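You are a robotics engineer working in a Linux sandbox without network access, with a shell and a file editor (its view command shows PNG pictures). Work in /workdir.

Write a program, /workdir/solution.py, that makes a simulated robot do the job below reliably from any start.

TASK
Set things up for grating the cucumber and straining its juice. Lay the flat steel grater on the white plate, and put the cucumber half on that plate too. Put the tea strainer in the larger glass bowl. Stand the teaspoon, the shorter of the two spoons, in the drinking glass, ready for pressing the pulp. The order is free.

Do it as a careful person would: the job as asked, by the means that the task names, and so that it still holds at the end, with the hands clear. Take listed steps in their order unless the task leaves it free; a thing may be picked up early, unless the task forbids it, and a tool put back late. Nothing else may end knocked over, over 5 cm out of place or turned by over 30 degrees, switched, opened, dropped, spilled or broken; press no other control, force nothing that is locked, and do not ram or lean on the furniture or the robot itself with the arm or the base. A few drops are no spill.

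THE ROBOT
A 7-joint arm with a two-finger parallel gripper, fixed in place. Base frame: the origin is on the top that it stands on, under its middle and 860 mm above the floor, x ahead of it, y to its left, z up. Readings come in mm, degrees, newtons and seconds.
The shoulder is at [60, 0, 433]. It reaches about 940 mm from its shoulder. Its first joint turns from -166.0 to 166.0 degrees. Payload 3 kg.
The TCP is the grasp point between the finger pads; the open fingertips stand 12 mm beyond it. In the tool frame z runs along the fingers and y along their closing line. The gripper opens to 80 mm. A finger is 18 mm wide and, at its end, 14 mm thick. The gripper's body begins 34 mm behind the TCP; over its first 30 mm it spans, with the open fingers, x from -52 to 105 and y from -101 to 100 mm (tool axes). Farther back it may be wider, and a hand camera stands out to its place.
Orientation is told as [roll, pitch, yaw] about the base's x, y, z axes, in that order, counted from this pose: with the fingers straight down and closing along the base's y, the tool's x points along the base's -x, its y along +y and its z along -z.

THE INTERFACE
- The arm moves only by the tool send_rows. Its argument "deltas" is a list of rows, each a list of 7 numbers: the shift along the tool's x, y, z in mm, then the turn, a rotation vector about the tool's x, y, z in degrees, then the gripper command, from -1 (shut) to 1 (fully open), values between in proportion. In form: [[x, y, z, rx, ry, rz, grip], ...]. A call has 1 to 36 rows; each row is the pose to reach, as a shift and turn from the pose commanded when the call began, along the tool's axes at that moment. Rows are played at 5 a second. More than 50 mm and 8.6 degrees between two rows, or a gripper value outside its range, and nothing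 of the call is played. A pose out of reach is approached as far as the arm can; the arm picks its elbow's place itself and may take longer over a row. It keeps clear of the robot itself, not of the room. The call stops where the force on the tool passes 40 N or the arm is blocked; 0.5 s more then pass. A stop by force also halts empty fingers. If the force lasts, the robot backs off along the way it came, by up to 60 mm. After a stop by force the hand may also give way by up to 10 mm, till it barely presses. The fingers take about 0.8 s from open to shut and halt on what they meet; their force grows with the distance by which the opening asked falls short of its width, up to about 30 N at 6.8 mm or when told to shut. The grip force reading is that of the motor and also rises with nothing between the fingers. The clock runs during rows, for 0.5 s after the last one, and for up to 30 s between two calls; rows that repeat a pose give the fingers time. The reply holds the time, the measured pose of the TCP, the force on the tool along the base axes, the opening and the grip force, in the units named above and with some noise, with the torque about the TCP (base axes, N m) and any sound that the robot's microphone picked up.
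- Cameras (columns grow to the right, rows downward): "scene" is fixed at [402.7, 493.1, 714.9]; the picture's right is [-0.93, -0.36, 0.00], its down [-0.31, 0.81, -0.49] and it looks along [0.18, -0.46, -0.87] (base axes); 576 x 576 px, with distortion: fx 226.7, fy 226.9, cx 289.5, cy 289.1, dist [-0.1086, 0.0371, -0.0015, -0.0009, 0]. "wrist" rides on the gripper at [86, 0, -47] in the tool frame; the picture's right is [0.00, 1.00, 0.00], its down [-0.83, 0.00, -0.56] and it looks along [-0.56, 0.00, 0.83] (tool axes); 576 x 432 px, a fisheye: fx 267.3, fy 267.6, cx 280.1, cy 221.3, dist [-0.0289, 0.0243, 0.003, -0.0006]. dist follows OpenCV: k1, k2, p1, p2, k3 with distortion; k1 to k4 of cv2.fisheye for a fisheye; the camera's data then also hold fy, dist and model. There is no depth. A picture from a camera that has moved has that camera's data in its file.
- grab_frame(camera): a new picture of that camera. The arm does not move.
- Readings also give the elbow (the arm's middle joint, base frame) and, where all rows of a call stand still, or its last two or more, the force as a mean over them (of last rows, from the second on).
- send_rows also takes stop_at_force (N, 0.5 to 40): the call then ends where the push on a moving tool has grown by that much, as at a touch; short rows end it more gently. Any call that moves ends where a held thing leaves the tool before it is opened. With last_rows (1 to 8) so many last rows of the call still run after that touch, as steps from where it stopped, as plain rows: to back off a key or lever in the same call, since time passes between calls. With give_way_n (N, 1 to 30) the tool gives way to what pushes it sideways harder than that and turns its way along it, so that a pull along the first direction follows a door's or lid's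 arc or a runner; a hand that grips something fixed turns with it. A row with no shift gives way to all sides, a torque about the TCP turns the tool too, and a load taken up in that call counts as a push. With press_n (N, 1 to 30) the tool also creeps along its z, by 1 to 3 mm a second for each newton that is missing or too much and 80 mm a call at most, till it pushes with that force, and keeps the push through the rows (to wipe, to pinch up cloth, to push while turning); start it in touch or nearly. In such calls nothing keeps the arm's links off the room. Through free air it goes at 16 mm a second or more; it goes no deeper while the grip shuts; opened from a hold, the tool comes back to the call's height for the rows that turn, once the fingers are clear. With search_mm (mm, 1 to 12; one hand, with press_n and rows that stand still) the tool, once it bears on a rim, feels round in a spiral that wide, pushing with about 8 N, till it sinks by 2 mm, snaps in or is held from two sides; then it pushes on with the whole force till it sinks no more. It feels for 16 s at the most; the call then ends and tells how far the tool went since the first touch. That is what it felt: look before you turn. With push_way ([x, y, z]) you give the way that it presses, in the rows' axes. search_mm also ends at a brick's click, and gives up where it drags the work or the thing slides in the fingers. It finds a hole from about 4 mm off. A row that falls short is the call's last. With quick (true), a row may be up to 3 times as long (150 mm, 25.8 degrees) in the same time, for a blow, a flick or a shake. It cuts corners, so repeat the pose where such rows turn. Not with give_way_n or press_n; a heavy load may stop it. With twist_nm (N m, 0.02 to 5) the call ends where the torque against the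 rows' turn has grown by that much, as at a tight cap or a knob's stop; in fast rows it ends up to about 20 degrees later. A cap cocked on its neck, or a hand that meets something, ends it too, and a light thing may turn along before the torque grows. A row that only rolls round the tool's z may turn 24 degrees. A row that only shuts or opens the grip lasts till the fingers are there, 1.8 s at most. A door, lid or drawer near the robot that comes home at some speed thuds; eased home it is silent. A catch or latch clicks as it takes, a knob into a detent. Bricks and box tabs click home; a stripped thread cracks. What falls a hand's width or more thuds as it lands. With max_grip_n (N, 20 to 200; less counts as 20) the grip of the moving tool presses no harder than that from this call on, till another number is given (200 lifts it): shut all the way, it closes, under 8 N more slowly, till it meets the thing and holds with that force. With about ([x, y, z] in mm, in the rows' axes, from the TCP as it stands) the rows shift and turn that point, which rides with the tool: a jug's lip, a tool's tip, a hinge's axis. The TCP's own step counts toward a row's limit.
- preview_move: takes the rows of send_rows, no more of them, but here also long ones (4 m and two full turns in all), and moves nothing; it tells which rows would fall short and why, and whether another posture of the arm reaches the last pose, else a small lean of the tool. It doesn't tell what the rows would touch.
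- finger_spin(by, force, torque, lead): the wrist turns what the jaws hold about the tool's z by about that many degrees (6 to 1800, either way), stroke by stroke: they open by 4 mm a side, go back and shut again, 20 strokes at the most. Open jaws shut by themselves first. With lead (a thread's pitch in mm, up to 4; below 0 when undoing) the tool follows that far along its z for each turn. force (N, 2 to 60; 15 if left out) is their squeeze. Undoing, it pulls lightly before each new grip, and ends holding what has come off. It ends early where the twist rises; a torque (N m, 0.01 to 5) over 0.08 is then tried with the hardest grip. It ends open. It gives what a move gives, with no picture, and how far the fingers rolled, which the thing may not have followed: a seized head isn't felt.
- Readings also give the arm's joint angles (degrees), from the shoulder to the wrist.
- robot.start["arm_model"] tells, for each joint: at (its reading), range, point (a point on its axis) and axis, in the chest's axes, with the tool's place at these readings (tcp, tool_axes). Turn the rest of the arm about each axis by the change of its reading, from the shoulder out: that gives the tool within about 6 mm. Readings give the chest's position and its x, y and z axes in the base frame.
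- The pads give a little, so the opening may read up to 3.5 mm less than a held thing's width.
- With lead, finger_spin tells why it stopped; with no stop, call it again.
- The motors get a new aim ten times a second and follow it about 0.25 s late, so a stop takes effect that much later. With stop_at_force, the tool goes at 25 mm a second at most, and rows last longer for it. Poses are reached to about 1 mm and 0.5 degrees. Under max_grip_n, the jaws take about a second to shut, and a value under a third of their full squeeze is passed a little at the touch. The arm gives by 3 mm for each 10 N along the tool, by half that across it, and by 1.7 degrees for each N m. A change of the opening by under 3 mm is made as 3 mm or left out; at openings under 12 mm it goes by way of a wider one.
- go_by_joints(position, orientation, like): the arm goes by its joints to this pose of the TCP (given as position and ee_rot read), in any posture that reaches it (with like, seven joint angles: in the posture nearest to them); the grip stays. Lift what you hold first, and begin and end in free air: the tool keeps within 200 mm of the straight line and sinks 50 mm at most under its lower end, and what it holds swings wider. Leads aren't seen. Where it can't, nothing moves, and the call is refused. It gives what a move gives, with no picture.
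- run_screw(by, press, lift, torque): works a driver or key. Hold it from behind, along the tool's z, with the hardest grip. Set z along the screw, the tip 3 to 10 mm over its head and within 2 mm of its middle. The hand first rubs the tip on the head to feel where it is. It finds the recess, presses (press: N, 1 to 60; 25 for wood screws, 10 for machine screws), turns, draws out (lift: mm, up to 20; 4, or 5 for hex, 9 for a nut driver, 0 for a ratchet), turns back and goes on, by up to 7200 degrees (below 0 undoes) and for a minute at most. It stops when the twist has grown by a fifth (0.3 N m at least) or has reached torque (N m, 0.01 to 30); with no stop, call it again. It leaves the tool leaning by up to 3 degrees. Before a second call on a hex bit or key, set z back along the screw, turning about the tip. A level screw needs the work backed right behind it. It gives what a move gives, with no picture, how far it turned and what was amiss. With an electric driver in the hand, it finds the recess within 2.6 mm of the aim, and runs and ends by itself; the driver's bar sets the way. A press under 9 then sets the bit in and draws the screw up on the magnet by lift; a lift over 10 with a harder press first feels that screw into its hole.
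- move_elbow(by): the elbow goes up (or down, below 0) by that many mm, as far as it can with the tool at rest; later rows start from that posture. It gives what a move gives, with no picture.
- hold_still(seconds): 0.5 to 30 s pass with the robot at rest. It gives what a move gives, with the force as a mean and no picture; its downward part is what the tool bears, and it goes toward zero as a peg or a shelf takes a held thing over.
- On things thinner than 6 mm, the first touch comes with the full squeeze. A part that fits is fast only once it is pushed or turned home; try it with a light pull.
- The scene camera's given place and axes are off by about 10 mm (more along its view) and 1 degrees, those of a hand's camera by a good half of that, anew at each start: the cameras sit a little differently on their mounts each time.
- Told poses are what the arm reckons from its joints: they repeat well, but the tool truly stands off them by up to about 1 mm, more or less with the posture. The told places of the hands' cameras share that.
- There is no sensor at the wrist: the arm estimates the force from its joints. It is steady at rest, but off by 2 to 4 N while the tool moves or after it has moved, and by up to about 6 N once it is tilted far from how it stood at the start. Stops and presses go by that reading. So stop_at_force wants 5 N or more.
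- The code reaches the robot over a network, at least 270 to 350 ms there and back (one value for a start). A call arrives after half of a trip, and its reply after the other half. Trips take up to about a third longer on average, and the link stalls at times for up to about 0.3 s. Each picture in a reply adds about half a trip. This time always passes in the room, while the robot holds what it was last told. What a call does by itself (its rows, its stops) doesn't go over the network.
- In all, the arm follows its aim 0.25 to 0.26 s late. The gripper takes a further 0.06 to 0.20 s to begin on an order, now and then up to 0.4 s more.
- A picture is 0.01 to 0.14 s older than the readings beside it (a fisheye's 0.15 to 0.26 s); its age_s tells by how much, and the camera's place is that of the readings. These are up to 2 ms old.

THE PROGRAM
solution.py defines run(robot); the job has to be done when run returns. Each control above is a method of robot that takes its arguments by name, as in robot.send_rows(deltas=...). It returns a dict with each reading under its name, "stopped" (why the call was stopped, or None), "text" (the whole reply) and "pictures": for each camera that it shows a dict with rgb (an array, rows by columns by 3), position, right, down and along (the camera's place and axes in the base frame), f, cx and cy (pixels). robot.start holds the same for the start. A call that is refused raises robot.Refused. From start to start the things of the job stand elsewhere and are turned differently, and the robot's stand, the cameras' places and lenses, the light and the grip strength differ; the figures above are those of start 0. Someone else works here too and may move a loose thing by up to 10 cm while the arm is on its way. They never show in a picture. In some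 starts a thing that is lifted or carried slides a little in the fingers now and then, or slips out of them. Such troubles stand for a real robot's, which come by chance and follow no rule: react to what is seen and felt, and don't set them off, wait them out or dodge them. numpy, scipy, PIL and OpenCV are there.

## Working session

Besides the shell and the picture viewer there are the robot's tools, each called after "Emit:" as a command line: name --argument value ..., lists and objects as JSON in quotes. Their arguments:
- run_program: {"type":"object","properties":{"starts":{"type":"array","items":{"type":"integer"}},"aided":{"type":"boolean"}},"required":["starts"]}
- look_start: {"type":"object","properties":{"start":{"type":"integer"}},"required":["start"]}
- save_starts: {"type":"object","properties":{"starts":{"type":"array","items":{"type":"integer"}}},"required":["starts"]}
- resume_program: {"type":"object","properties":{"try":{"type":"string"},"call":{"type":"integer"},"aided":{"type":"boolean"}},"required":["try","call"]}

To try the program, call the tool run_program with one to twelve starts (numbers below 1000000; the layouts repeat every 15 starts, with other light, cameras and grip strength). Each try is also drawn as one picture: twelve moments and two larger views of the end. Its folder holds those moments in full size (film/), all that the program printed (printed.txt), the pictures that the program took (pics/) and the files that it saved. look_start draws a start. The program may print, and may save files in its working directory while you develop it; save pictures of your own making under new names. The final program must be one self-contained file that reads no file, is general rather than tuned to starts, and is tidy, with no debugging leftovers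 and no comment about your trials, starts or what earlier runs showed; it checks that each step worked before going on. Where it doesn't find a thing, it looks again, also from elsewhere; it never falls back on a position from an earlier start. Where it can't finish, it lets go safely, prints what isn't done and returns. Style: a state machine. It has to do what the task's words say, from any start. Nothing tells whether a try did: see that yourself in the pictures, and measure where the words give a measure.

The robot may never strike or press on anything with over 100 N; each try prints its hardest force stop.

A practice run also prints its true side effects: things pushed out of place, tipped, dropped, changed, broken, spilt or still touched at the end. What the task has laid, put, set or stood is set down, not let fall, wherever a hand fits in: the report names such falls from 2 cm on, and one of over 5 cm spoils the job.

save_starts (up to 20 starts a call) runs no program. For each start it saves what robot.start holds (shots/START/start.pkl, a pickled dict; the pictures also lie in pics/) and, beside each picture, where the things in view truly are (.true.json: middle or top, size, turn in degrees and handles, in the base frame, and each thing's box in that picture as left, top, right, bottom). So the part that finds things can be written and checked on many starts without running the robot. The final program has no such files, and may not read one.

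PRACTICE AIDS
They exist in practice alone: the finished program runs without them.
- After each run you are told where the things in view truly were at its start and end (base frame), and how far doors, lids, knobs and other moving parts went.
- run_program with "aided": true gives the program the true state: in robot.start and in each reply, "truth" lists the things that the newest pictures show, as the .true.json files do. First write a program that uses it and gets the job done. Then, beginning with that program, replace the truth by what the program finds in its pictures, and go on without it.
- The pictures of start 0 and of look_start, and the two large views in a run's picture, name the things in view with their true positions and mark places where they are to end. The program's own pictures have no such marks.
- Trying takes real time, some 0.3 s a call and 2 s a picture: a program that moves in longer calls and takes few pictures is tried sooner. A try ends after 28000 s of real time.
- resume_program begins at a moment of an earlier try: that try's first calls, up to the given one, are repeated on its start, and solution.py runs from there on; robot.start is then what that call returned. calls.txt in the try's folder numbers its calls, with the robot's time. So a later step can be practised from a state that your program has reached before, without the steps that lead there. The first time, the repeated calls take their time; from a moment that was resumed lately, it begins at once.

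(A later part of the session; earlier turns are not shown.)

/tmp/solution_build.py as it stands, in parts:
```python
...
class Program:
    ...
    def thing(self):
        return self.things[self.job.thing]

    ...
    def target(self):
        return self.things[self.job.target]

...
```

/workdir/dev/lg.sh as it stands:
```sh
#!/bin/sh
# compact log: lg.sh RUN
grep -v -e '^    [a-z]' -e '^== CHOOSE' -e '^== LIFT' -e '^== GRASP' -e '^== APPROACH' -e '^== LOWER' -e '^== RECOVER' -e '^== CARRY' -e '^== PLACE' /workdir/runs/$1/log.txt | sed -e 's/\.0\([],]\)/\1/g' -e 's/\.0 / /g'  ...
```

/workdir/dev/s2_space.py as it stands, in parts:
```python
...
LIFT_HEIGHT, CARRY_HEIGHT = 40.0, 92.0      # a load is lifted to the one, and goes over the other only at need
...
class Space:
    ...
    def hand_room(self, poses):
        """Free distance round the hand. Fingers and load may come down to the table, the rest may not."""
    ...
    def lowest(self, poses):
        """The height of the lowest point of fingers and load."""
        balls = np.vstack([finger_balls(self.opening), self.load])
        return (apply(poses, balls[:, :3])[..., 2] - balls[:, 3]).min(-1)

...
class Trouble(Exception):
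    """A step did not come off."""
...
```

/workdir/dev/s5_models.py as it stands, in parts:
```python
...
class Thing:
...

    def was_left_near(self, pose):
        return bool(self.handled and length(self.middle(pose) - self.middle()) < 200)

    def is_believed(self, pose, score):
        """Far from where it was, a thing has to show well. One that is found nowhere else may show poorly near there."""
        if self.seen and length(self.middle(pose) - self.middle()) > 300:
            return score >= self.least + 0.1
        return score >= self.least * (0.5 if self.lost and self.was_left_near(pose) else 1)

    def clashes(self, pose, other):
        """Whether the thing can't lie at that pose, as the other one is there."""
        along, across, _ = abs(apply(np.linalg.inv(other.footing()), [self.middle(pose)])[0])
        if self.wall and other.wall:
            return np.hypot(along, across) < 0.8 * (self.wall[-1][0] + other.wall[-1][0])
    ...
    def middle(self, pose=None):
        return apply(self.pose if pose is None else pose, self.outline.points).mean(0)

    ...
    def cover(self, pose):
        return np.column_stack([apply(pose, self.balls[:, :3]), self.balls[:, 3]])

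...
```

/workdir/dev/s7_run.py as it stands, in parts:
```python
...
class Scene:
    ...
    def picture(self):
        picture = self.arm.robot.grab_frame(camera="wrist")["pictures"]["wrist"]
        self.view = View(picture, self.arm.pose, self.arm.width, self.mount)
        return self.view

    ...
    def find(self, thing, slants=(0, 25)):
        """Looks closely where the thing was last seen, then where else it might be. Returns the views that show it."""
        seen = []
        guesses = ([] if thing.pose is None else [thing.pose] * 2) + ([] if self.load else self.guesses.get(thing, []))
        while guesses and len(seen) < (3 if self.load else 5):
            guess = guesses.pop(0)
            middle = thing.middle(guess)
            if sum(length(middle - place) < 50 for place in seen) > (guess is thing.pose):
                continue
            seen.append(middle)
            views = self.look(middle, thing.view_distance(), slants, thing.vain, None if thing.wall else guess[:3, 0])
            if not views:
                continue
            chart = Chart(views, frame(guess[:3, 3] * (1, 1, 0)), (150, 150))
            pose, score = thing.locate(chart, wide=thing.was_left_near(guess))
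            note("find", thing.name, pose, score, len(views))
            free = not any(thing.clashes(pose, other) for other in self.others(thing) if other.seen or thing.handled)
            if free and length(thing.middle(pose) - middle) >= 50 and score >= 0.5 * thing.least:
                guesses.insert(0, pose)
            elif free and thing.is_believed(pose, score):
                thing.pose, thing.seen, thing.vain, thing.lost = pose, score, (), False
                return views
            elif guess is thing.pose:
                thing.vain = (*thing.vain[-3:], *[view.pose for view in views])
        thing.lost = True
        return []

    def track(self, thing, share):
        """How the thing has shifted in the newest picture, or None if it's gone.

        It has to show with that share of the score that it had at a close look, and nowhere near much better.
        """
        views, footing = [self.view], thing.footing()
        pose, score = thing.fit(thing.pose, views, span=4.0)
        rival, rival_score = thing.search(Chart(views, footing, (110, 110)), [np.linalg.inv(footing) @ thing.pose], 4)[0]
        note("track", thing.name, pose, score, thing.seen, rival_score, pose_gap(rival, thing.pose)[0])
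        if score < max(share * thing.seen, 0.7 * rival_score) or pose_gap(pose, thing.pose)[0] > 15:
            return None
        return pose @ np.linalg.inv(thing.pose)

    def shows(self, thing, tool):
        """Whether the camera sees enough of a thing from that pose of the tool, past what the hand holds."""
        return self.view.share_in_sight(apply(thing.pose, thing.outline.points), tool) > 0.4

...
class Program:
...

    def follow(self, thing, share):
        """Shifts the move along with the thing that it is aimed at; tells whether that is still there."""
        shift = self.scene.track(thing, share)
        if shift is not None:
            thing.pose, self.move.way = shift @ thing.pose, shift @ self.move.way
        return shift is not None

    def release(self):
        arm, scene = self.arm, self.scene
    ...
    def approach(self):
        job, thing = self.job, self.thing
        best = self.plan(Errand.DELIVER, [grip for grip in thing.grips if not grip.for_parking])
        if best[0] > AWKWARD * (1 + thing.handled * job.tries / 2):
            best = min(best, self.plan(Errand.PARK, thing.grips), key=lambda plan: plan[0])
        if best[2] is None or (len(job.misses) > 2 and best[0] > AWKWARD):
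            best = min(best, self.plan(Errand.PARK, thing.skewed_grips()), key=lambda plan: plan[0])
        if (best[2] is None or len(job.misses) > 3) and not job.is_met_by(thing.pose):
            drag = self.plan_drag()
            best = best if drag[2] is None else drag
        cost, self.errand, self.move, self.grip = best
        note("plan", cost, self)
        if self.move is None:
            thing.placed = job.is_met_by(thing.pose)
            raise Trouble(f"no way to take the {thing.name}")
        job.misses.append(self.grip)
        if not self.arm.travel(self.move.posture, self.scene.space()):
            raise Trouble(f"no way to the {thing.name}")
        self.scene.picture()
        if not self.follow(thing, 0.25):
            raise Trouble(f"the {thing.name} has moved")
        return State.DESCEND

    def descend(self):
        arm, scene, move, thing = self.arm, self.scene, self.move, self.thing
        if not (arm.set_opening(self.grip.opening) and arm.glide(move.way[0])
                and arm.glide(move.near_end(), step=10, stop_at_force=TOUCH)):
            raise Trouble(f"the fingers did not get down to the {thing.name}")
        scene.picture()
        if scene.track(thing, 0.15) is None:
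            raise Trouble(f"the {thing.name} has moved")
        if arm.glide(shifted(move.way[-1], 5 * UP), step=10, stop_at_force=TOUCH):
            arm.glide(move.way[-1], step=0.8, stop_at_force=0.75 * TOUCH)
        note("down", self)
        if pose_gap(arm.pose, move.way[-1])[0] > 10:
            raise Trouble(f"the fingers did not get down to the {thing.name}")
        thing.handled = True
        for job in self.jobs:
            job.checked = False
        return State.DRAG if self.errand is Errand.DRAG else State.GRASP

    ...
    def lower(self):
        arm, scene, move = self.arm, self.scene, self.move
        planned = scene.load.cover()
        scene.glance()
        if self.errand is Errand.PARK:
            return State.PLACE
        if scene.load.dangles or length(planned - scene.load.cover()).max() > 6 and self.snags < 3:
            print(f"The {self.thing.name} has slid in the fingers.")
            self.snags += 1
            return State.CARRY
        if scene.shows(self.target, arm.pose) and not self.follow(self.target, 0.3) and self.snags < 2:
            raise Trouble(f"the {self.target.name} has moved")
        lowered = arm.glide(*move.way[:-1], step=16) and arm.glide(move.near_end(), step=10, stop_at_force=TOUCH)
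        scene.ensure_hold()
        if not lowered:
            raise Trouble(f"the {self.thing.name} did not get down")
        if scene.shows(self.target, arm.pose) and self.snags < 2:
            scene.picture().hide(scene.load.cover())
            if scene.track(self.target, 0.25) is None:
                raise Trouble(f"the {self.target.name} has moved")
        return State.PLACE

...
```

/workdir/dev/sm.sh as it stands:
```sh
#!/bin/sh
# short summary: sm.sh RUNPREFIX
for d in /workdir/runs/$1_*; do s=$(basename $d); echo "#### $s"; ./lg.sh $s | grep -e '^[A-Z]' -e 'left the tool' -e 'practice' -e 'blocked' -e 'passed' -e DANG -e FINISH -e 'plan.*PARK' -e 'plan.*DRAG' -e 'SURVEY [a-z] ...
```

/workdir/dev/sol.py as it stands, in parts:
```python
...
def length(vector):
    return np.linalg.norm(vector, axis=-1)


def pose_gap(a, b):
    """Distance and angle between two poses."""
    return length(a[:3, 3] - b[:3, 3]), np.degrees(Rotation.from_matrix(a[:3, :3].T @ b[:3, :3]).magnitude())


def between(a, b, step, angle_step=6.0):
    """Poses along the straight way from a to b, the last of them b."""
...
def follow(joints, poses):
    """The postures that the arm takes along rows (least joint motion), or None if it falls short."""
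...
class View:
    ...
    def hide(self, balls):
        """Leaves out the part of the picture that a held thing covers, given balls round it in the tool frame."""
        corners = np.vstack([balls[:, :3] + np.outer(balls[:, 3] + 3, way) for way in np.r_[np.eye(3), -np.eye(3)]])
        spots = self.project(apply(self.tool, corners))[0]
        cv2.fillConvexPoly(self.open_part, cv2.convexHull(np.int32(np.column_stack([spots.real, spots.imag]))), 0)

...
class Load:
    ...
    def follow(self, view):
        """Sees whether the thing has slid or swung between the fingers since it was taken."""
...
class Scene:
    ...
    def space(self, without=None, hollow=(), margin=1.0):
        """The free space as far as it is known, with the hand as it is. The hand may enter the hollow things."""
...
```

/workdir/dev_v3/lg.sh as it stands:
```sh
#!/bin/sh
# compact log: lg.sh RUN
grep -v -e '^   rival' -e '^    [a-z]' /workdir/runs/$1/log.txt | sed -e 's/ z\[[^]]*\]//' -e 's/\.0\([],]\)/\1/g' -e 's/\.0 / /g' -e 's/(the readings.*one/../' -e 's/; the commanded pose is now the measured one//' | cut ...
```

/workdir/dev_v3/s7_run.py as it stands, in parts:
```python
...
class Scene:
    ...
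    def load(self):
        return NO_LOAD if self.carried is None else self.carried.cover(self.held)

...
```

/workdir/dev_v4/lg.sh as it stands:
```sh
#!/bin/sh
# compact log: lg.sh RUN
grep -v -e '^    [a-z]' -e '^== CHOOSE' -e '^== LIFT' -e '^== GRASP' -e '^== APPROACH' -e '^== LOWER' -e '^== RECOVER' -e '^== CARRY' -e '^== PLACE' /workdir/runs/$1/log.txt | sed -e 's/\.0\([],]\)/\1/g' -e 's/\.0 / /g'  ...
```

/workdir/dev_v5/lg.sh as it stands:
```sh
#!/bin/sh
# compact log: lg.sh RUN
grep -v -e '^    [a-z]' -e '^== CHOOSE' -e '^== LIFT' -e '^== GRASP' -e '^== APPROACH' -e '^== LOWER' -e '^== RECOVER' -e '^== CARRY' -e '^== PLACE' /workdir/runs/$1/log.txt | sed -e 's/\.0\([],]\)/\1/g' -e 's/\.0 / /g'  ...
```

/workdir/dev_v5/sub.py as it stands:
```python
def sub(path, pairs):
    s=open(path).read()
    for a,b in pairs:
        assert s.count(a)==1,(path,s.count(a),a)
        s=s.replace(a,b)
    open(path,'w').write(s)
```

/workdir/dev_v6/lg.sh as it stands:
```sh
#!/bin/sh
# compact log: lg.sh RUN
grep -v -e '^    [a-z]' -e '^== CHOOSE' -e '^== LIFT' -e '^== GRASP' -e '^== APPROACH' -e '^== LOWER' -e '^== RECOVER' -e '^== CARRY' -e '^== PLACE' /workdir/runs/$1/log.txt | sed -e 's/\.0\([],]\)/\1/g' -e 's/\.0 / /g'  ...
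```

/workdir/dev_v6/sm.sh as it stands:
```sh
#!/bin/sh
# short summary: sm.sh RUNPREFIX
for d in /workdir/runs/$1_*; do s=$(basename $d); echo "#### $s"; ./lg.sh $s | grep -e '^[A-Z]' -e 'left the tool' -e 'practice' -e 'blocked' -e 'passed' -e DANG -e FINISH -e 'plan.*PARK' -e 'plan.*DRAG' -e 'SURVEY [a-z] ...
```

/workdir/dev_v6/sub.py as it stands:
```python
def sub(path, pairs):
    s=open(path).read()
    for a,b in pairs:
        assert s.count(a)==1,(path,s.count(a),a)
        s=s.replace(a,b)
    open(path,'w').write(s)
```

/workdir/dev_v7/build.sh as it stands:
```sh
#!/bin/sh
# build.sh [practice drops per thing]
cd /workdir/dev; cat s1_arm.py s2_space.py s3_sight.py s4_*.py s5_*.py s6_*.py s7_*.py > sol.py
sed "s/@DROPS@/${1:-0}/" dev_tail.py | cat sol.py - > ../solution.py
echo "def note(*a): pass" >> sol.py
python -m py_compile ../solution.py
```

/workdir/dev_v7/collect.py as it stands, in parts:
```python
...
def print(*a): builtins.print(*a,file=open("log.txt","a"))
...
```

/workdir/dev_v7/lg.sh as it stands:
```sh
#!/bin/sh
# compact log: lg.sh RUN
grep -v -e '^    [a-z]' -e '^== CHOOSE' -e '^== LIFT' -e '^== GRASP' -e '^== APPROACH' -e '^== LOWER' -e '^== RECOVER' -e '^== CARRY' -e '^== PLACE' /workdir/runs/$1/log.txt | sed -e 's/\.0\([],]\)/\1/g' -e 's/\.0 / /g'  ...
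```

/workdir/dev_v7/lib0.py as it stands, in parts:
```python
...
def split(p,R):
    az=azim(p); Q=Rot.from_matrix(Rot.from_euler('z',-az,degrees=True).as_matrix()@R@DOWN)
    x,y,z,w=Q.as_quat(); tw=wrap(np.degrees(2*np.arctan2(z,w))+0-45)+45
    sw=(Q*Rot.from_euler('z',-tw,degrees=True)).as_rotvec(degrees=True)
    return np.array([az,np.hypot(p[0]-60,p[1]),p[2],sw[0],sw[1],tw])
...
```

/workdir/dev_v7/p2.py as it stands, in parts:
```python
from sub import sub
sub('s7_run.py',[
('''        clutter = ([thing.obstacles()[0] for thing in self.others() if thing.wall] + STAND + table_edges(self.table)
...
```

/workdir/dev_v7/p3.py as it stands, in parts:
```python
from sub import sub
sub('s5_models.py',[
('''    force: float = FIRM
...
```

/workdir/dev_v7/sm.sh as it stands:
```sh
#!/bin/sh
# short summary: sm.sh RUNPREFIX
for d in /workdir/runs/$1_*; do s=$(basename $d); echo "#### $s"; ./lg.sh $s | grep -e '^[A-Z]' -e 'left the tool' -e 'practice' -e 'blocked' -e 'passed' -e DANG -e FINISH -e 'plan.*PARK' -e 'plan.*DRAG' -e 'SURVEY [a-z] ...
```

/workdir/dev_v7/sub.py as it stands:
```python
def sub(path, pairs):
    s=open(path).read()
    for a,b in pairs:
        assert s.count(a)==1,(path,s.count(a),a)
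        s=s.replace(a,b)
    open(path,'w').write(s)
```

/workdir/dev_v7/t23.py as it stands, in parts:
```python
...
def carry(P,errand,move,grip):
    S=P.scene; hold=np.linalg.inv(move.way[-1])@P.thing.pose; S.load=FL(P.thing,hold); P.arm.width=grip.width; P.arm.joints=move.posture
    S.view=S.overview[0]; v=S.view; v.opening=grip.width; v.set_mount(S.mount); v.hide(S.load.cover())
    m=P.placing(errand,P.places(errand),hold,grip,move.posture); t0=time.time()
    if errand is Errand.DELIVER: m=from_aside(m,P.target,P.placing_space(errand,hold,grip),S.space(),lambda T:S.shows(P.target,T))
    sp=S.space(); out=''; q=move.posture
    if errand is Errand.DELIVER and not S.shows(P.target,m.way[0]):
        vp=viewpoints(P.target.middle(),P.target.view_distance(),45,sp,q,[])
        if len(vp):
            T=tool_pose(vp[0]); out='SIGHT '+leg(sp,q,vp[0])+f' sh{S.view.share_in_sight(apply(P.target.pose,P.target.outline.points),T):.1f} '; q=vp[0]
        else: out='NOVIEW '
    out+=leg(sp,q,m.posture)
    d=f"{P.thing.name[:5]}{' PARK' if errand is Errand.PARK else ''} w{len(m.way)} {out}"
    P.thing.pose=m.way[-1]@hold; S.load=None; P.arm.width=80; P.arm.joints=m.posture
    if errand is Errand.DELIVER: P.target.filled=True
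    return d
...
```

```bash
cd /workdir/dev && python - <<'E'
from sub import sub
sub('t23.py',[("""    S.view=S.overview[0]; v=S.view;""","""    sp=S.space(); way=between(move.way[-1],move.way[0],12); en=(sp.lowest(way)>LIFT_HEIGHT)&(sp.hand_room(way)>15)
    if en.any() and en.argmax()<len(way)-1: move=replace(move,posture=follow(move.posture,way[:en.argmax()-1 if en.argmax() else None:-1])[-1])
    S.view=S.overview[0]; v=S.view;""")])
E
(python t23.py 0 1 2 3 4 5 6 > /tmp/t8a.txt 2>&1 & python t23.py 7 8 9 10 11 12 13 14 > /tmp/t8b.txt 2>&1; wait); cat /tmp/t8a.txt /tmp/t8b.txt | sed 's/e(0, 0) //g'
```

```text
0 grate w4 n3 z66<69>60 1s | cucum w4 e(0, 45) n3 z73<82>63 3s | tea s w4 e(0, 45) n2 z98<149>149 4s | teasp w4 n2 z82<178>178 1s 15
1 grate w4 SIGHT n5 z66<88>75 3s sh0.8 n3 z75<90>60 1s | cucum w4 n1 z73<73>63 0s | tea s w4 e(0, 45) n3 z98<149>149 9s | teasp w4 n4 z92<180>180 3s 25
2 grate w4 n1 z66<66>60 0s | cucum w4 e(0, 45) n5 z73<80>63 7s | tea s PARK w2 n3 z98<100>100 0s > tea s w4 e(60, 2000) n5 z98<190>149 30s | teasp w4 n4 z92<180>180 0s 47
3 grate w4 SIGHT n2 z66<90>75 0s sh0.8 e(0, 45) n6 z75<82>60 12s | cucum w4 n1 z73<73>63 0s | tea s w4 n2 z98<149>149 0s | teasp w4 n3 z92<180>180 2s 23
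4 grate w4 SIGHT n1 z66<78>78 0s sh0.7 n1 z78<78>60 0s | cucum w4 e(0, 45) n3 z73<84>63 4s | tea s w4 e(0, 45) n5 z98<149>149 11s | teasp w4 n2 z92<180>180 1s 27
5 grate w4 e(0, 45) n4 z77<84>56 11s | cucum w4 e(0, 45) n6 z73<87>63 8s | tea s PARK w2 n1 z98<100>100 0s > tea s w4 e(0, 45) n4 z98<149>149 7s | teasp w4 n2 z92<180>180 1s 35
6 grate w4 n1 z66<66>60 0s | cucum w4 n1 z73<73>63 0s | tea s w4 e(0, 45) n3 z98<149>149 7s | teasp w4 n3 z92<180>180 0s 14
7 grate w4 n1 z66<66>60 0s | cucum w4 n1 z73<73>63 0s | tea s w4 n2 z98<149>149 0s | teasp w4 n3 z92<180>180 2s 8
8 grate PARK w2 n1 z77<78>78 0s > grate w4 n1 z67<67>60 0s | cucum w4 n4 z73<85>63 2s | tea s w4 n2 z108<148>148 1s | teasp PARK w2 n2 z82<83>83 0s > teasp w4 n3 z93<172>172 1s 15
9 grate w4 SIGHT n1 z66<78>78 0s sh0.5 n1 z78<78>60 0s | cucum w4 n3 z73<76>63 1s | tea s w4 e(0, 45) n3 z98<149>149 7s | teasp w4 n3 z82<175>175 1s 20
10 grate w4 n2 z66<66>60 0s | cucum w4 n2 z73<73>64 0s | tea s PARK w2 n1 z109<109>100 0s > tea s w4 n1 z98<149>149 0s | teasp w4 n2 z92<180>180 1s 10
11 grate w4 n2 z66<83>60 0s | cucum w4 n4 z73<78>63 3s | tea s w4 n2 z98<149>149 0s | teasp w4 n4 z92<182>180 4s 14
12 grate w4 n1 z66<66>60 0s | cucum w4 n1 z73<73>63 0s | tea s PARK w2 n1 z109<109>100 0s > tea s w4 n6 z98<149>149 4s | teasp PARK w2 n1 z82<83>83 0s > teasp w4 n2 z93<177>177 0s 20
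13 grate w4 n1 z66<66>60 0s | cucum w4 n4 z73<77>63 1s | tea s w4 n3 z98<149>149 0s | teasp w4 n2 z92<180>180 1s 10
14 grate w4 n3 z77<86>56 1s | cucum w4 n4 z73<83>63 1s | tea s w4 n3 z98<150>150 0s | teasp w4 n2 z82<175>175 1s 11
```

Emit:
run_program --starts '[51,52,53,54,55]' --aided true

```text
start 51: the program ran to its end; ended at 523 s after 252 calls; force stops 0; side effects: none; picture: runs/031_start51/film.png
truly, at the start (base frame, mm): grater middle [711.0, 24.0, 2.0], turned 159.0 degrees; plate middle [444.0, 209.0, 11.0], turned 155.0 degrees; cucumber half middle [585.0, -41.0, 19.0], turned 0.0 degrees; tea strainer middle [317.0, -42.0, 24.0], turned 132.0 degrees; large glass bowl middle [239.0, 455.0, 35.0], turned 176.0 degrees; teaspoon middle [775.0, 271.0, 7.0], turned 84.0 degrees; tumbler middle [458.0, 514.0, 46.0], turned 58.0 degrees; lid middle [400.0, 621.0, 144.0], turned 8.0 degrees; small glass bowl middle [200.0, 261.0, 24.0], turned 0.0 degrees; rose water bottle middle [400.0, 621.0, 74.0], turned 8.0 degrees; coffee jar middle [292.0, 594.0, 617.0], turned 27.0 degrees; oil dropper bottle middle [390.0, 606.0, 610.0], turned -10.0 degrees; lid middle [520.0, 626.0, 86.0], turned -6.0 degrees; oil dropper bottle middle [450.0, 606.0, 610.0], turned -4.0 degrees; gram flour jar middle [520.0, 626.0, 45.0], turned -6.0 degrees; lid middle [390.0, 606.0, 645.0], turned -10.0 degrees
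truly, at the end (base frame, mm): grater middle [492.0, 222.0, 18.0], turned 135.0 degrees; plate middle [444.0, 209.0, 11.0], turned 155.0 degrees; cucumber half middle [405.0, 248.0, 25.0], turned 49.0 degrees; tea strainer middle [255.0, 496.0, 58.0], turned -110.0 degrees; large glass bowl middle [239.0, 455.0, 35.0], turned 176.0 degrees; teaspoon middle [446.0, 519.0, 67.0], turned -21.0 degrees; tumbler middle [458.0, 514.0, 46.0], turned 58.0 degrees; lid middle [400.0, 621.0, 144.0], turned 8.0 degrees; rose water bottle middle [400.0, 621.0, 74.0], turned 8.0 degrees; small glass bowl middle [200.0, 261.0, 24.0], turned 0.0 degrees; lid middle [520.0, 626.0, 86.0], turned -6.0 degrees; gram flour jar middle [520.0, 626.0, 45.0], turned -6.0 degrees; face cloth middle [-84.0, 502.0, 3.0], its own corners [[-205.0, 365.0, 4.0], [44.0, 378.0, 3.0], [33.0, 630.0, 4.0], [-216.0, 617.0, 4.0]], 100% lying open; coffee jar middle [292.0, 594.0, 617.0], turned 27.0 degrees; lid middle [635.0, 636.0, 86.0], turned -6.0 degrees; green clay jar middle [182.0, 641.0, 617.0], turned -15.0 degrees
truly, parts that move: kitchen scale tare button slides from 0 (shut) to 2 (open) mm: -0 at the start, -0 to -0 on the way, -0 at the end; kettle switch turns from 0 (shut) to 14 (open) degrees: 0 at the start, 0 to 0 on the way, 0 at the end

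start 52: the program ran to its end; ended at 377 s after 197 calls; force stops 0; side effects: none; picture: runs/031_start52/film.png
truly, at the start (base frame, mm): grater middle [700.0, -16.0, 2.0], turned 0.0 degrees; plate middle [500.0, 142.0, 11.0], turned 0.0 degrees; cucumber half middle [421.0, -30.0, 19.0], turned 22.0 degrees; tea strainer middle [324.0, 99.0, 24.0], turned -83.0 degrees; large glass bowl middle [172.0, 568.0, 35.0], turned -167.0 degrees; teaspoon middle [828.0, 2.0, 7.0], turned 83.0 degrees; tumbler middle [615.0, 467.0, 46.0], turned 72.0 degrees
truly, at the end (base frame, mm): grater middle [527.0, 107.0, 18.0], turned 14.0 degrees; plate middle [500.0, 142.0, 11.0], turned 0.0 degrees; cucumber half middle [447.0, 121.0, 25.0], turned 139.0 degrees; tea strainer middle [139.0, 545.0, 57.0], turned 39.0 degrees; large glass bowl middle [172.0, 568.0, 35.0], turned -167.0 degrees; teaspoon middle [605.0, 475.0, 67.0], turned -31.0 degrees; tumbler middle [615.0, 467.0, 46.0], turned 72.0 degrees; lid middle [400.0, 562.0, 144.0], turned 8.0 degrees; rose water bottle middle [400.0, 562.0, 74.0], turned 8.0 degrees; face cloth middle [-84.0, 502.0, 3.0], its own corners [[-205.0, 365.0, 4.0], [44.0, 378.0, 3.0], [33.0, 630.0, 4.0], [-216.0, 617.0, 4.0]], 100% lying open; small glass bowl middle [200.0, 202.0, 24.0], turned 0.0 degrees; lid middle [520.0, 567.0, 86.0], turned -6.0 degrees; gram flour jar middle [520.0, 567.0, 45.0], turned -6.0 degrees; green clay jar middle [182.0, 641.0, 617.0], turned -15.0 degrees; coffee jar middle [292.0, 594.0, 617.0], turned 27.0 degrees
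truly, parts that move: kitchen scale tare button slides from 0 (shut) to 2 (open) mm: -0 at the start, -0 to -0 on the way, -0 at the end; kettle switch turns from 0 (shut) to 14 (open) degrees: 0 at the start, 0 to 0 on the way, 0 at the end

start 53: the program ran to its end; ended at 603 s after 287 calls; force stops 0; side effects: none; picture: runs/031_start53/film.png
truly, at the start (base frame, mm): grater middle [875.0, -39.0, 2.0], turned -35.0 degrees; plate middle [557.0, 322.0, 11.0], turned -151.0 degrees; cucumber half middle [655.0, -117.0, 19.0], turned 119.0 degrees; tea strainer middle [231.0, -54.0, 24.0], turned -167.0 degrees; large glass bowl middle [272.0, 482.0, 35.0], turned -152.0 degrees; teaspoon middle [851.0, 197.0, 7.0], turned 176.0 degrees; tumbler middle [820.0, 437.0, 46.0], turned 33.0 degrees; coffee jar middle [392.0, 544.0, 617.0], turned 27.0 degrees; green clay jar middle [282.0, 591.0, 617.0], turned -15.0 degrees; oats jar middle [205.0, 568.0, 617.0], turned 58.0 degrees; oil dropper bottle middle [490.0, 556.0, 610.0], turned -10.0 degrees; lid middle [392.0, 544.0, 659.0], turned 27.0 degrees; lid middle [537.0, 550.0, 144.0], turned 8.0 degrees; small glass bowl middle [337.0, 190.0, 24.0], turned 0.0 degrees; lid middle [282.0, 591.0, 659.0], turned -15.0 degrees; lid middle [490.0, 556.0, 645.0], turned -10.0 degrees
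truly, at the end (base frame, mm): grater middle [525.0, 282.0, 19.0], turned -61.0 degrees; plate middle [557.0, 322.0, 11.0], turned -151.0 degrees; cucumber half middle [531.0, 369.0, 25.0], turned 59.0 degrees; tea strainer middle [303.0, 461.0, 57.0], turned 150.0 degrees; large glass bowl middle [272.0, 482.0, 35.0], turned -152.0 degrees; tumbler middle [820.0, 437.0, 46.0], turned 33.0 degrees; lid middle [537.0, 550.0, 144.0], turned 8.0 degrees; face cloth middle [16.0, 452.0, 3.0], its own corners [[-105.0, 315.0, 4.0], [144.0, 328.0, 3.0], [133.0, 580.0, 4.0], [-116.0, 567.0, 4.0]], 100% lying open; small glass bowl middle [337.0, 190.0, 24.0], turned 0.0 degrees; rose water bottle middle [537.0, 550.0, 74.0], turned 8.0 degrees; lid middle [657.0, 555.0, 86.0], turned -6.0 degrees; oats jar middle [205.0, 568.0, 617.0], turned 58.0 degrees; gram flour jar middle [657.0, 555.0, 45.0], turned -6.0 degrees; green clay jar middle [282.0, 591.0, 617.0], turned -15.0 degrees
truly, parts that move: kitchen scale tare button slides from 0 (shut) to 2 (open) mm: -0 at the start, -0 to -0 on the way, -0 at the end; kettle lid turns from 0 (shut) to 82 (open) degrees: -0 at the start, -0 to -0 on the way, -0 at the end; kettle switch turns from 0 (shut) to 14 (open) degrees: 0 at the start, 0 to 0 on the way, 0 at the end

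start 54: the program ran to its end; ended at 410 s after 227 calls; force stops 0; side effects: none; picture: runs/031_start54/film.png
truly, at the start (base frame, mm): grater middle [690.0, 94.0, 2.0], turned -30.0 degrees; plate middle [423.0, 226.0, 11.0], turned -166.0 degrees; cucumber half middle [547.0, 14.0, 19.0], turned 121.0 degrees; tea strainer middle [368.0, -84.0, 24.0], turned -84.0 degrees; large glass bowl middle [252.0, 531.0, 35.0], turned -68.0 degrees; teaspoon middle [699.0, 309.0, 7.0], turned -38.0 degrees; tumbler middle [676.0, 472.0, 46.0], turned 58.0 degrees; small glass bowl middle [200.0, 210.0, 24.0], turned 0.0 degrees; oil dropper bottle middle [390.0, 556.0, 610.0], turned -10.0 degrees; lid middle [400.0, 570.0, 144.0], turned 8.0 degrees; oil dropper bottle middle [450.0, 556.0, 610.0], turned -4.0 degrees; lid middle [390.0, 556.0, 645.0], turned -10.0 degrees; clay mask jar middle [540.0, 556.0, 595.0], turned 2.0 degrees; lid middle [450.0, 556.0, 645.0], turned -4.0 degrees; lid middle [540.0, 556.0, 618.0], turned 2.0 degrees; rose water bottle middle [400.0, 570.0, 74.0], turned 8.0 degrees
truly, at the end (base frame, mm): grater middle [435.0, 173.0, 19.0], turned -15.0 degrees; plate middle [423.0, 226.0, 11.0], turned -166.0 degrees; cucumber half middle [368.0, 224.0, 25.0], turned 91.0 degrees; tea strainer middle [241.0, 495.0, 57.0], turned 81.0 degrees; large glass bowl middle [252.0, 531.0, 35.0], turned -68.0 degrees; teaspoon middle [690.0, 482.0, 67.0], turned -148.0 degrees; tumbler middle [679.0, 475.0, 46.0], turned 61.0 degrees; lid middle [400.0, 570.0, 144.0], turned 8.0 degrees; rose water bottle middle [400.0, 570.0, 74.0], turned 8.0 degrees; lid middle [520.0, 575.0, 86.0], turned -6.0 degrees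; gram flour jar middle [520.0, 575.0, 45.0], turned -6.0 degrees; small glass bowl middle [200.0, 210.0, 24.0], turned 0.0 degrees; face cloth middle [-84.0, 452.0, 3.0], its own corners [[-205.0, 315.0, 4.0], [44.0, 328.0, 3.0], [33.0, 580.0, 4.0], [-216.0, 567.0, 4.0]], 100% lying open; lid middle [635.0, 585.0, 86.0], turned -6.0 degrees; coffee jar middle [292.0, 544.0, 617.0], turned 27.0 degrees; brown sugar jar middle [635.0, 585.0, 45.0], turned -6.0 degrees
truly, parts that move: kitchen scale tare button slides from 0 (shut) to 2 (open) mm: -0 at the start, -0 to -0 on the way, -0 at the end; kettle switch turns from 0 (shut) to 14 (open) degrees: 0 at the start, 0 to 0 on the way, 0 at the end; kettle lid turns from 0 (shut) to 82 (open) degrees: -0 at the start, -0 to -0 on the way, -0 at the end

start 55: the program ran to its end; ended at 516 s after 256 calls; force stops 0; side effects: none; picture: runs/031_start55/film.png
truly, at the start (base frame, mm): grater middle [-32.0, -473.0, 2.0], turned 1.0 degrees; plate middle [271.0, -56.0, 11.0], turned 12.0 degrees; cucumber half middle [-82.0, -229.0, 19.0], turned 73.0 degrees; tea strainer middle [78.0, 272.0, 24.0], turned 9.0 degrees; large glass bowl middle [563.0, 161.0, 35.0], turned -156.0 degrees; teaspoon middle [280.0, -346.0, 7.0], turned 74.0 degrees; tumbler middle [413.0, -343.0, 46.0], turned 64.0 degrees; lid middle [600.0, -29.0, 144.0], turned -82.0 degrees; rose water bottle middle [600.0, -29.0, 74.0], turned -82.0 degrees; oil dropper bottle middle [606.0, 10.0, 610.0], turned -100.0 degrees; coffee jar middle [594.0, 108.0, 617.0], turned -63.0 degrees; oil dropper bottle middle [606.0, -50.0, 610.0], turned -94.0 degrees; lid middle [605.0, -149.0, 86.0], turned -96.0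 degrees; small glass bowl middle [240.0, 171.0, 24.0], turned -90.0 degrees; lid middle [606.0, 10.0, 645.0], turned -100.0 degrees; clay mask jar middle [606.0, -140.0, 595.0], turned -88.0 degrees
truly, at the end (base frame, mm): grater middle [321.0, -59.0, 18.0], turned 60.0 degrees; plate middle [271.0, -56.0, 11.0], turned 12.0 degrees; cucumber half middle [246.0, -98.0, 25.0], turned -179.0 degrees; tea strainer middle [536.0, 122.0, 58.0], turned 65.0 degrees; large glass bowl middle [561.0, 155.0, 35.0], turned -163.0 degrees; teaspoon middle [407.0, -332.0, 67.0], turned -62.0 degrees; tumbler middle [413.0, -343.0, 46.0], turned 64.0 degrees; lid middle [600.0, -29.0, 144.0], turned -82.0 degrees; rose water bottle middle [600.0, -29.0, 74.0], turned -82.0 degrees; lid middle [605.0, -149.0, 86.0], turned -96.0 degrees; gram flour jar middle [605.0, -149.0, 45.0], turned -96.0 degrees; small glass bowl middle [240.0, 171.0, 24.0], turned -90.0 degrees; face cloth middle [502.0, 483.0, 3.0], its own corners [[365.0, 605.0, 4.0], [378.0, 356.0, 3.0], [630.0, 367.0, 4.0], [617.0, 616.0, 4.0]], 100% lying open; coffee jar middle [594.0, 108.0, 617.0], turned -63.0 degrees; lid middle [615.0, -264.0, 86.0], turned -96.0 degrees; green clay jar middle [641.0, 218.0, 617.0], turned -105.0 degrees
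truly, parts that move: kitchen scale tare button slides from 0 (shut) to 2 (open) mm: -0 at the start, -0 to -0 on the way, -0 at the end; dial turns from 0 (shut) to 355 (open) degrees: 0 at the start, 0 to 0 on the way, 0 at the end; kettle lid turns from 0 (shut) to 82 (open) degrees: -0 at the start, -0 to -0 on the way, -0 at the end
```

```bash
cd /workdir/dev; ./sm.sh 031; ./lg.sh 031_start53 | grep -A40 'LOCATE teaspoon' | cut -c1-150 | tail -42; ./lg.sh 031_start55 | grep -e truth -e '!!' | cut -c1-150
```

```text
#### 031_start51
 !! send_rows call 59 stopped in row 4: the held thing left the tool [700,-8,58] w 0.0
 !! send_rows call 195 stopped in row 8: the held thing left the tool [769,212,97] w 0.0
== FINISH tea strainer call 252 t 522 real 427 MB 295
#### 031_start52
LOWER: the large bowl has moved
== FINISH tea strainer call 197 t 377 real 301 MB 280
#### 031_start53
 plan 7.3 PARK [-62,0,2] 30 0 a15 b0 cam- [-9,69,-1,61,20,46,-79] 
LOWER: the large bowl has moved
SIGHT: the large bowl was not found
 plan 5.7 PARK [5,0,12] 7 0 a-15 b-4 cam+ [14,67,1,66,-2,31,19] 
== FINISH tea strainer call 287 t 602 real 508 MB 285
#### 031_start54
DESCEND: the grater has moved
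== FINISH tea strainer call 227 t 409 real 327 MB 281
#### 031_start55
 plan 4.4 PARK [44,0,36] 70 35 a-25 b-17 cam- [63,18,7,152,17,38,10] 
DESCEND: the tea strainer has moved
LOWER: the large bowl has moved
== FINISH tea strainer call 256 t 516 real 422 MB 282
 down off [0,-0.2,2.9] F [-0.3,0.8,0.5] w 23.6 gf 0.0
 shut off [0,-0.2,2.9] F [0,0.6,0.3] w 5.2 gf 22.6
 placing 2.2 PARK [610,60,8] y-0 t0  tool tilt 15 way [[615,60,92],[615,60,17]] shows False
 route extra (0,0) [[715,122,79],[614,60,83]]
 down off [0.1,-0.3,-0.2] F [1.5,-0.8,-0.5] w 5.2 gf 23.5
== LOCATE teaspoon call 232 t 476
 find drinking glass score 0.87 [819,438,0] true [820,437,46] err 1.6 pic 77 views 2
 placed teaspoon score 0.21 met True [815,443,65] y-38 t57 true [609,59,7] y0 t0 err 435.4 pic 77
 propped teaspoon score 0.66 (flat 0.65) [609,60,7] y1 t1 true [609,59,7] y0 t0 err 1.3 pic 80
 find teaspoon score 0.65 [609,60,7] y0 t0 true [609,59,7] y0 t0 err 1.2 pic 80 views 3
 plan 5.7 DELIVER [-48,0,3] 7 0 a15 b0 cam+ [12,33,-4,142,-2,-10,-170] 
 track teaspoon score 0.71 seen 0.65 rival 0.71 at 1 [608,61,7] y0 t0 true [609,59,7] y0 t0 err 2.2 pic 81
== DESCEND teaspoon call 248 t 528
 track teaspoon score 0.62 seen 0.65 rival 0.63 at 1 [609,61,7] y1 t0 true [609,59,7] y0 t0 err 1.7 pic 82
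 down off [0.8,-0,2.2] F [0.4,-0.5,5.4] w 23.3 gf 0.0
 shut off [0.7,0.1,2.3] F [-1,0.5,0.6] w 8.2 gf 23.0
 hold w 8.2 n 28 present 0.90 best 0.90 [0,0,0]  [596,61,90] y0 t0 true [597,60,90] y-1 t2 err 1.5 pic 84
 placing 3.4 DELIVER [810,446,73] y-30 t76  tool tilt 63 way [[845,355,215],[845,355,209],[790,450,209],[790,450,116]] shows True
 route extra (0,0) [[724,137,137],[788,217,163],[866,350,170]]
 hold w 8.2 n 28 present 0.64 best 0.64 [0,0,0]  [865,351,172] y-31 t76 true [866,350,169] y-31 t77 err 1.3 pic 85
 track drinking glass score 0.48 seen 0.87 rival 0.48 at 2 [820,438,0] true [820,437,46] err 0.8 pic 85
 track drinking glass score 0.39 seen 0.87 rival 0.39 at 3 [823,438,0] true [820,437,46] err 3.1 pic 86
 down off [-0,0,0.9] F [-0.6,2,-1.3] w 8.2 gf 23.3
 (truth: teaspoon [812,444,73] -> [811,446,67] tilt 54 tcp [791,450,117] )
== CHECK teaspoon call 269 t 570
 find drinking glass score 0.75 [820,437,0] true [820,437,46] err 0.4 pic 88 views 2
 placed teaspoon score 0.87 met True [811,448,69] y-36 t52 true [811,446,67] y-39 t54 err 2.1 pic 88
== REVIEW teaspoon call 276 t 582
== CHECK grater call 276 t 582
 find plate score 0.82 [554,324,0] true [557,322,11] err 3.7 pic 90 views 2
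 placed grater score 0.74 met True [526,283,20] y30 t7 true [525,282,19] y29 t5 err 2 pic 90
 placed cucumber half score 0.91 met True [534,369,30] y60 t0 true [531,369,25] y59 t3 err 2.9 pic 90
== REVIEW grater call 281 t 591
== CHECK tea strainer call 281 t 591
 find large bowl score 0.32 [272,483,0] true [272,482,35] err 1.2 pic 92 views 2
 placed tea strainer score 0.75 met True [301,462,58] y150 t32 true [303,461,57] y150 t33 err 2.2 pic 92
== REVIEW tea strainer call 287 t 602
== FINISH tea strainer call 287 t 602 real 508 MB 285
Done: lay the grater on the plate
Done: put the cucumber half on the plate
Done: put the tea strainer in the larger bowl
Done: stand the teaspoon in the glass
 !! send_rows call 93 stopped in row 3: force changed by as much as was aske [291,-40,29] w 64.3
 (truth: tea strainer [78,272,24] -> [96,362,24] tilt 3 tcp [138,294,122] )
 (truth: large bowl [562,160,36] -> [561,155,35] tilt 1 tcp [535,115,62] )
 !! send_rows call 224 stopped in row 7: force changed by as much as was aske [268,-392,15] w 23.5
 (truth: teaspoon [408,-335,72] -> [407,-332,67] tilt 54 tcp [400,-319,118] )
```

View /workdir/runs/031_start53/film.png

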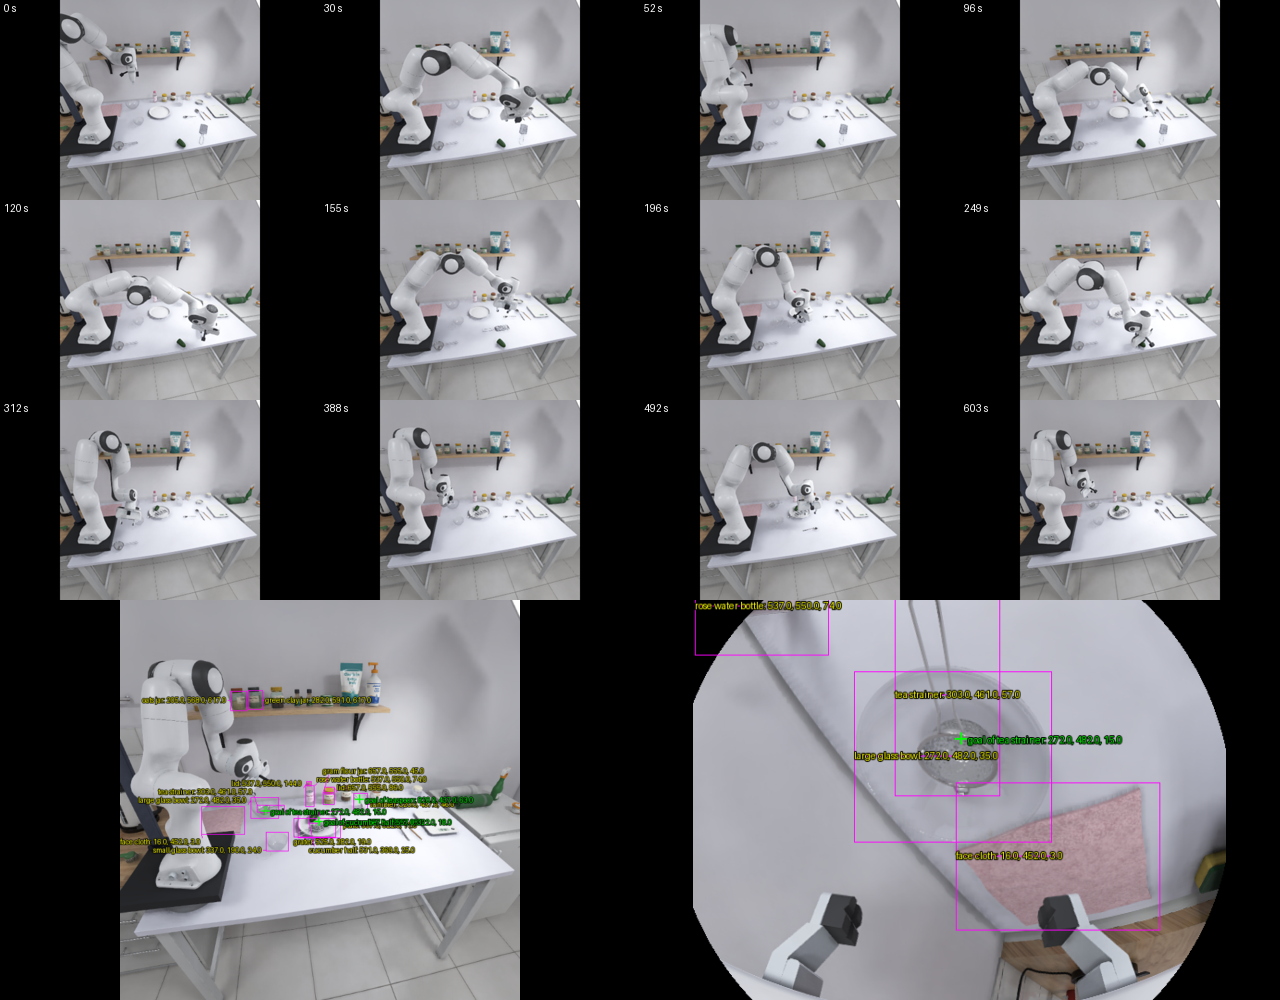

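```bash
cd /workdir/dev && for s in 52 53 55; do echo "## $s"; ./lg.sh 031_start$s | sed -n '/LOCATE tea strainer/,/CHECK tea strainer/p' | grep -e 'large bowl' -e placing -e '^ down' -e '^==' -e '!!' | cut -c1-160 | tail -22; done
```

```text
## 52
== LOCATE tea strainer call 105 t 205
 find large bowl score 0.52 [171,567,0] true [172,568,35] err 1.3 pic 41 views 2
== DESCEND tea strainer call 118 t 228
 down off [-0.1,0.2,0.1] F [1.2,-0.3,2.1] w 35.8 gf 0.2
 placing 1.1 DELIVER [171,527,57] y90 t33  tool tilt 18 way [[270,418,153],[270,418,134],[171,517,134],[171,517,61]] shows True
 track large bowl score 0.08 seen 0.52 rival 0.07 at 82 [176,559,0] true [172,568,35] err 9.6 pic 48
LOWER: the large bowl has moved
== SIGHT tea strainer call 133 t 254
 find large bowl score 0.41 [171,567,0] true [172,568,35] err 1.4 pic 49 views 1
 placing 0.8 DELIVER [140,541,57] y40 t33  tool tilt 18 way [[203,413,153],[203,413,134],[133,534,134],[133,534,61]] shows True
 track large bowl score 0.21 seen 0.41 rival 0.20 at 13 [170,571,0] true [172,568,35] err 3.4 pic 50
 down off [-0.2,0.1,1.2] F [2.4,0.3,3] w 17.3 gf 30.0
== CHECK tea strainer call 143 t 276
## 53
== LOCATE tea strainer call 142 t 291
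 find large bowl score 0.39 [272,483,0] true [272,482,35] err 0.7 pic 51 views 2
== DESCEND tea strainer call 156 t 317
 down off [0.1,0.2,0.1] F [3.6,-0.1,-0.4] w 36.4 gf 0.1
 placing 0.6 DELIVER [303,509,57] y-140 t33  tool tilt 2 way [[261,332,152],[261,332,134],[310,515,134],[310,515,60]] shows True
 track large bowl score 0.11 seen 0.39 rival 0.19 at 32 [270,476,0] true [272,482,35] err 6.4 pic 58
LOWER: the large bowl has moved
== SIGHT tea strainer call 174 t 348
 find large bowl score 0.16 [272,484,0] true [272,482,35] err 2.5 pic 59 views 1
 find large bowl score 0.20 [270,483,0] true [272,482,35] err 1.7 pic 60 views 1
SIGHT: the large bowl was not found
== SIGHT tea strainer call 180 t 360
 find large bowl score 0.21 [402,351,0] true [272,482,35] err 184.6 pic 61 views 1
 find large bowl score 0.29 [477,310,0] true [272,482,35] err 268.1 pic 62 views 1
 find large bowl score 0.22 [403,351,0] true [272,482,35] err 184.8 pic 63 views 1
 placing 0.4 DELIVER [307,462,57] y150 t33  tool tilt 2 way [[245,336,152],[245,336,134],[315,458,134],[315,458,60]] shows True
 track large bowl score 0.14 seen 0.39 rival 0.14 at 3 [269,480,0] true [272,482,35] err 3.5 pic 64
 down off [-0.1,-0.3,0.6] F [0.8,0.4,2.4] w 17.3 gf 22.7
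== CHECK tea strainer call 198 t 402
## 55
== LOCATE tea strainer call 139 t 300
 find large bowl score 0.49 [562,162,0] true [563,161,35] err 1.4 pic 47 views 2
== DESCEND tea strainer call 151 t 321
== LOCATE tea strainer call 156 t 330
 find large bowl score 0.51 [561,162,0] true [563,161,35] err 2 pic 53 views 2
== DESCEND tea strainer call 173 t 358
 down off [-0.3,0.2,0.4] F [-1.1,1,1.1] w 35.9 gf 0.0
 placing 1.5 DELIVER [547,124,57] y70 t33  tool tilt 33 way [[404,115,154],[404,115,134],[544,115,134],[544,115,61]] shows True
 track large bowl score 0.17 seen 0.51 rival 0.29 at 9 [560,161,0] true [563,161,35] err 3.3 pic 62
LOWER: the large bowl has moved
== SIGHT tea strainer call 188 t 384
 find large bowl score 0.23 [566,165,0] true [563,161,35] err 5.3 pic 63 views 1
 placing 1.4 DELIVER [552,127,57] y70 t33  tool tilt 33 way [[409,118,154],[409,118,134],[549,118,134],[549,118,61]] shows True
 track large bowl score 0.25 seen 0.23 rival 0.25 at 14 [552,162,0] true [563,161,35] err 10.7 pic 64
 down off [-0.1,0.4,0.9] F [0.8,-0.3,3.9] w 17.2 gf 24.3
 (truth: large bowl [562,160,36] -> [561,155,35] tilt 1 tcp [535,115,62] )
== CHECK tea strainer call 199 t 408
```

```bash
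cd /workdir/dev && python - <<'E'
import glob,re,numpy as np
for f in sorted(glob.glob('/workdir/runs/0[123]*/log.txt')):
    st=''; held=False
    for l in open(f):
        m=re.match(r'== (\w+ .*?) call',l)
        if m: st=m[1]
        m=re.match(r'\s+\(truth: (.*?) \[(.*?)\] -> \[(.*?)\] tilt (\S+) tcp \[(.*?)\]',l)
        if m:
            a,b,t=[np.array(eval(m[i]),float) for i in(2,3,5)]
            d=np.linalg.norm(a-b)
            if d>15 and abs(a[2]-b[2])<1.5 and (m[1] in('plate','large bowl','drinking glass','small bowl','tablespoon','mask brush') or st.split()[0] in('DESCEND','APPROACH','LOCATE') ) and d<130: print(f.split('/')[-2],st,'|',m[1],'moved',round(d),'tcp dist',round(np.linalg.norm(t-a)),'z',t[2])
E
```

```text
012_start31 SIGHT tea strainer | large bowl moved 92 tcp dist 265 z 140.0
012_start31 CARRY tea strainer | large bowl moved 26 tcp dist 191 z 142.0
012_start31 CARRY tea strainer | large bowl moved 51 tcp dist 159 z 143.0
013_start35 CARRY teaspoon | drinking glass moved 24 tcp dist 145 z 191.0
019_start42 APPROACH tea strainer | tea strainer moved 54 tcp dist 188 z 204.0
021_start45 DESCEND grater | grater moved 75 tcp dist 100 z 96.0
021_start47 DESCEND tea strainer | tea strainer moved 63 tcp dist 115 z 121.0
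021_start48 APPROACH grater | plate moved 52 tcp dist 262 z 163.0
021_start48 APPROACH grater | plate moved 22 tcp dist 277 z 97.0
030_start47 DESCEND grater | grater moved 71 tcp dist 100 z 96.0
030_start49 LIFT grater | plate moved 68 tcp dist 182 z 63.0
031_start54 DESCEND grater | grater moved 55 tcp dist 98 z 95.0
031_start55 DESCEND tea strainer | tea strainer moved 92 tcp dist 117 z 122.0
```

```bash
cd /workdir/dev && cat > /tmp/p.py <<'E'
from sub import sub
sub('s5_models.py',[
("""        \"\"\"Far from where it was, a thing has to show well. One that is found nowhere else may show poorly near there.\"\"\"
        if self.seen and length(self.middle(pose) - self.middle()) > 300:
            return score >= self.least + 0.1
        return score >= self.least * (0.5 if self.lost and self.was_left_near(pose) else 1)
""","""        \"\"\"Far from where it was, a thing has to show well.

        A vessel may show poorly just where it stood, and a thing that is found nowhere else near where it was left.
        \"\"\"
        if self.seen and length(self.middle(pose) - self.middle()) > 300:
            return score >= self.least + 0.1
        expected = self.stays_at(pose) or self.lost and self.was_left_near(pose)
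        return score >= self.least * (0.55 if expected else 1)
"""),
("""    def was_left_near(self, pose):
""","""    def stays_at(self, pose):
        \"\"\"Whether this is a vessel that a close look has shown at about that pose.\"\"\"
        return bool(self.wall and self.seen and pose_gap(pose, self.pose)[0] < 12)

    def was_left_near(self, pose):
"""),
])
sub('s7_run.py',[
("""                thing.pose, thing.seen, thing.vain, thing.lost = pose, score, (), False
""","""                if not (self.load and thing.stays_at(pose)):
                    thing.pose, thing.seen = pose, score
                thing.vain, thing.lost = (), False
"""),
("""        if score < max(share * thing.seen""","""        if thing.stays_at(rival):
            pose, score = thing.pose, max(score, rival_score)
        if score < max(share * thing.seen"""),
("""    def follow(self, thing, share):
        \"\"\"Shifts the move along with the thing that it is aimed at; tells whether that is still there.\"\"\"
        shift = self.scene.track(thing, share)
        if shift is not None:
            thing.pose, self.move.way = shift @ thing.pose, shift @ self.move.way
        return shift is not None

""","""    def ensure_target(self, share):
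        \"\"\"Sees in the newest picture that the target is still there. One that never shows past the load is trusted.\"\"\"
        if self.snags < 2 and self.scene.shows(self.target, self.arm.pose):
            if self.scene.track(self.target, share) is None:
                raise Trouble(f"the {self.target.name} does not show where it was")

"""),
("""        if not self.follow(thing, 0.25):
            raise Trouble(f"the {thing.name} has moved")
""","""        shift = self.scene.track(thing, 0.25)
        if shift is None:
            raise Trouble(f"the {thing.name} does not show where it was")
        thing.pose, self.move.way = shift @ thing.pose, shift @ self.move.way
"""),
("""        if scene.track(thing, 0.15) is None:
            raise Trouble(f"the {thing.name} has moved")
""","""        if scene.track(thing, 0.15) is None:
            raise Trouble(f"the {thing.name} does not show where it was")
"""),
("""        if scene.shows(self.target, arm.pose) and not self.follow(self.target, 0.3) and self.snags < 2:
            raise Trouble(f"the {self.target.name} has moved")
""","""        self.ensure_target(0.3)
"""),
("""        if scene.shows(self.target, arm.pose) and self.snags < 2:
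            scene.picture().hide(scene.load.cover())
            if scene.track(self.target, 0.25) is None:
                raise Trouble(f"the {self.target.name} has moved")
""","""        scene.picture().hide(scene.load.cover())
        self.ensure_target(0.25)
"""),
])
E
PYTHONPATH=. python /tmp/p.py && ./build.sh 0 && grep -n "def lower" -A22 s7_run.py
```

```text
493:    def lower(self):
494-        arm, scene, move = self.arm, self.scene, self.move
495-        planned = scene.load.cover()
496-        scene.glance()
497-        if self.errand is Errand.PARK:
498-            return State.PLACE
499-        if scene.load.dangles or length(planned - scene.load.cover()).max() > 6 and self.snags < 3:
500-            print(f"The {self.thing.name} has slid in the fingers.")
501-            self.snags += 1
502-            return State.CARRY
503-        self.ensure_target(0.3)
504-        lowered = arm.glide(*move.way[:-1], step=16) and arm.glide(move.near_end(), step=10, stop_at_force=TOUCH)
505-        scene.ensure_hold()
506-        if not lowered:
507-            raise Trouble(f"the {self.thing.name} did not get down")
508-        scene.picture().hide(scene.load.cover())
509-        self.ensure_target(0.25)
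510-        return State.PLACE
511-
512-    def place(self):
513-        arm, move = self.arm, self.move
514-        arm.glide(move.way[-1], step=10, stop_at_force=TOUCH)
515-        note("down", self)
```

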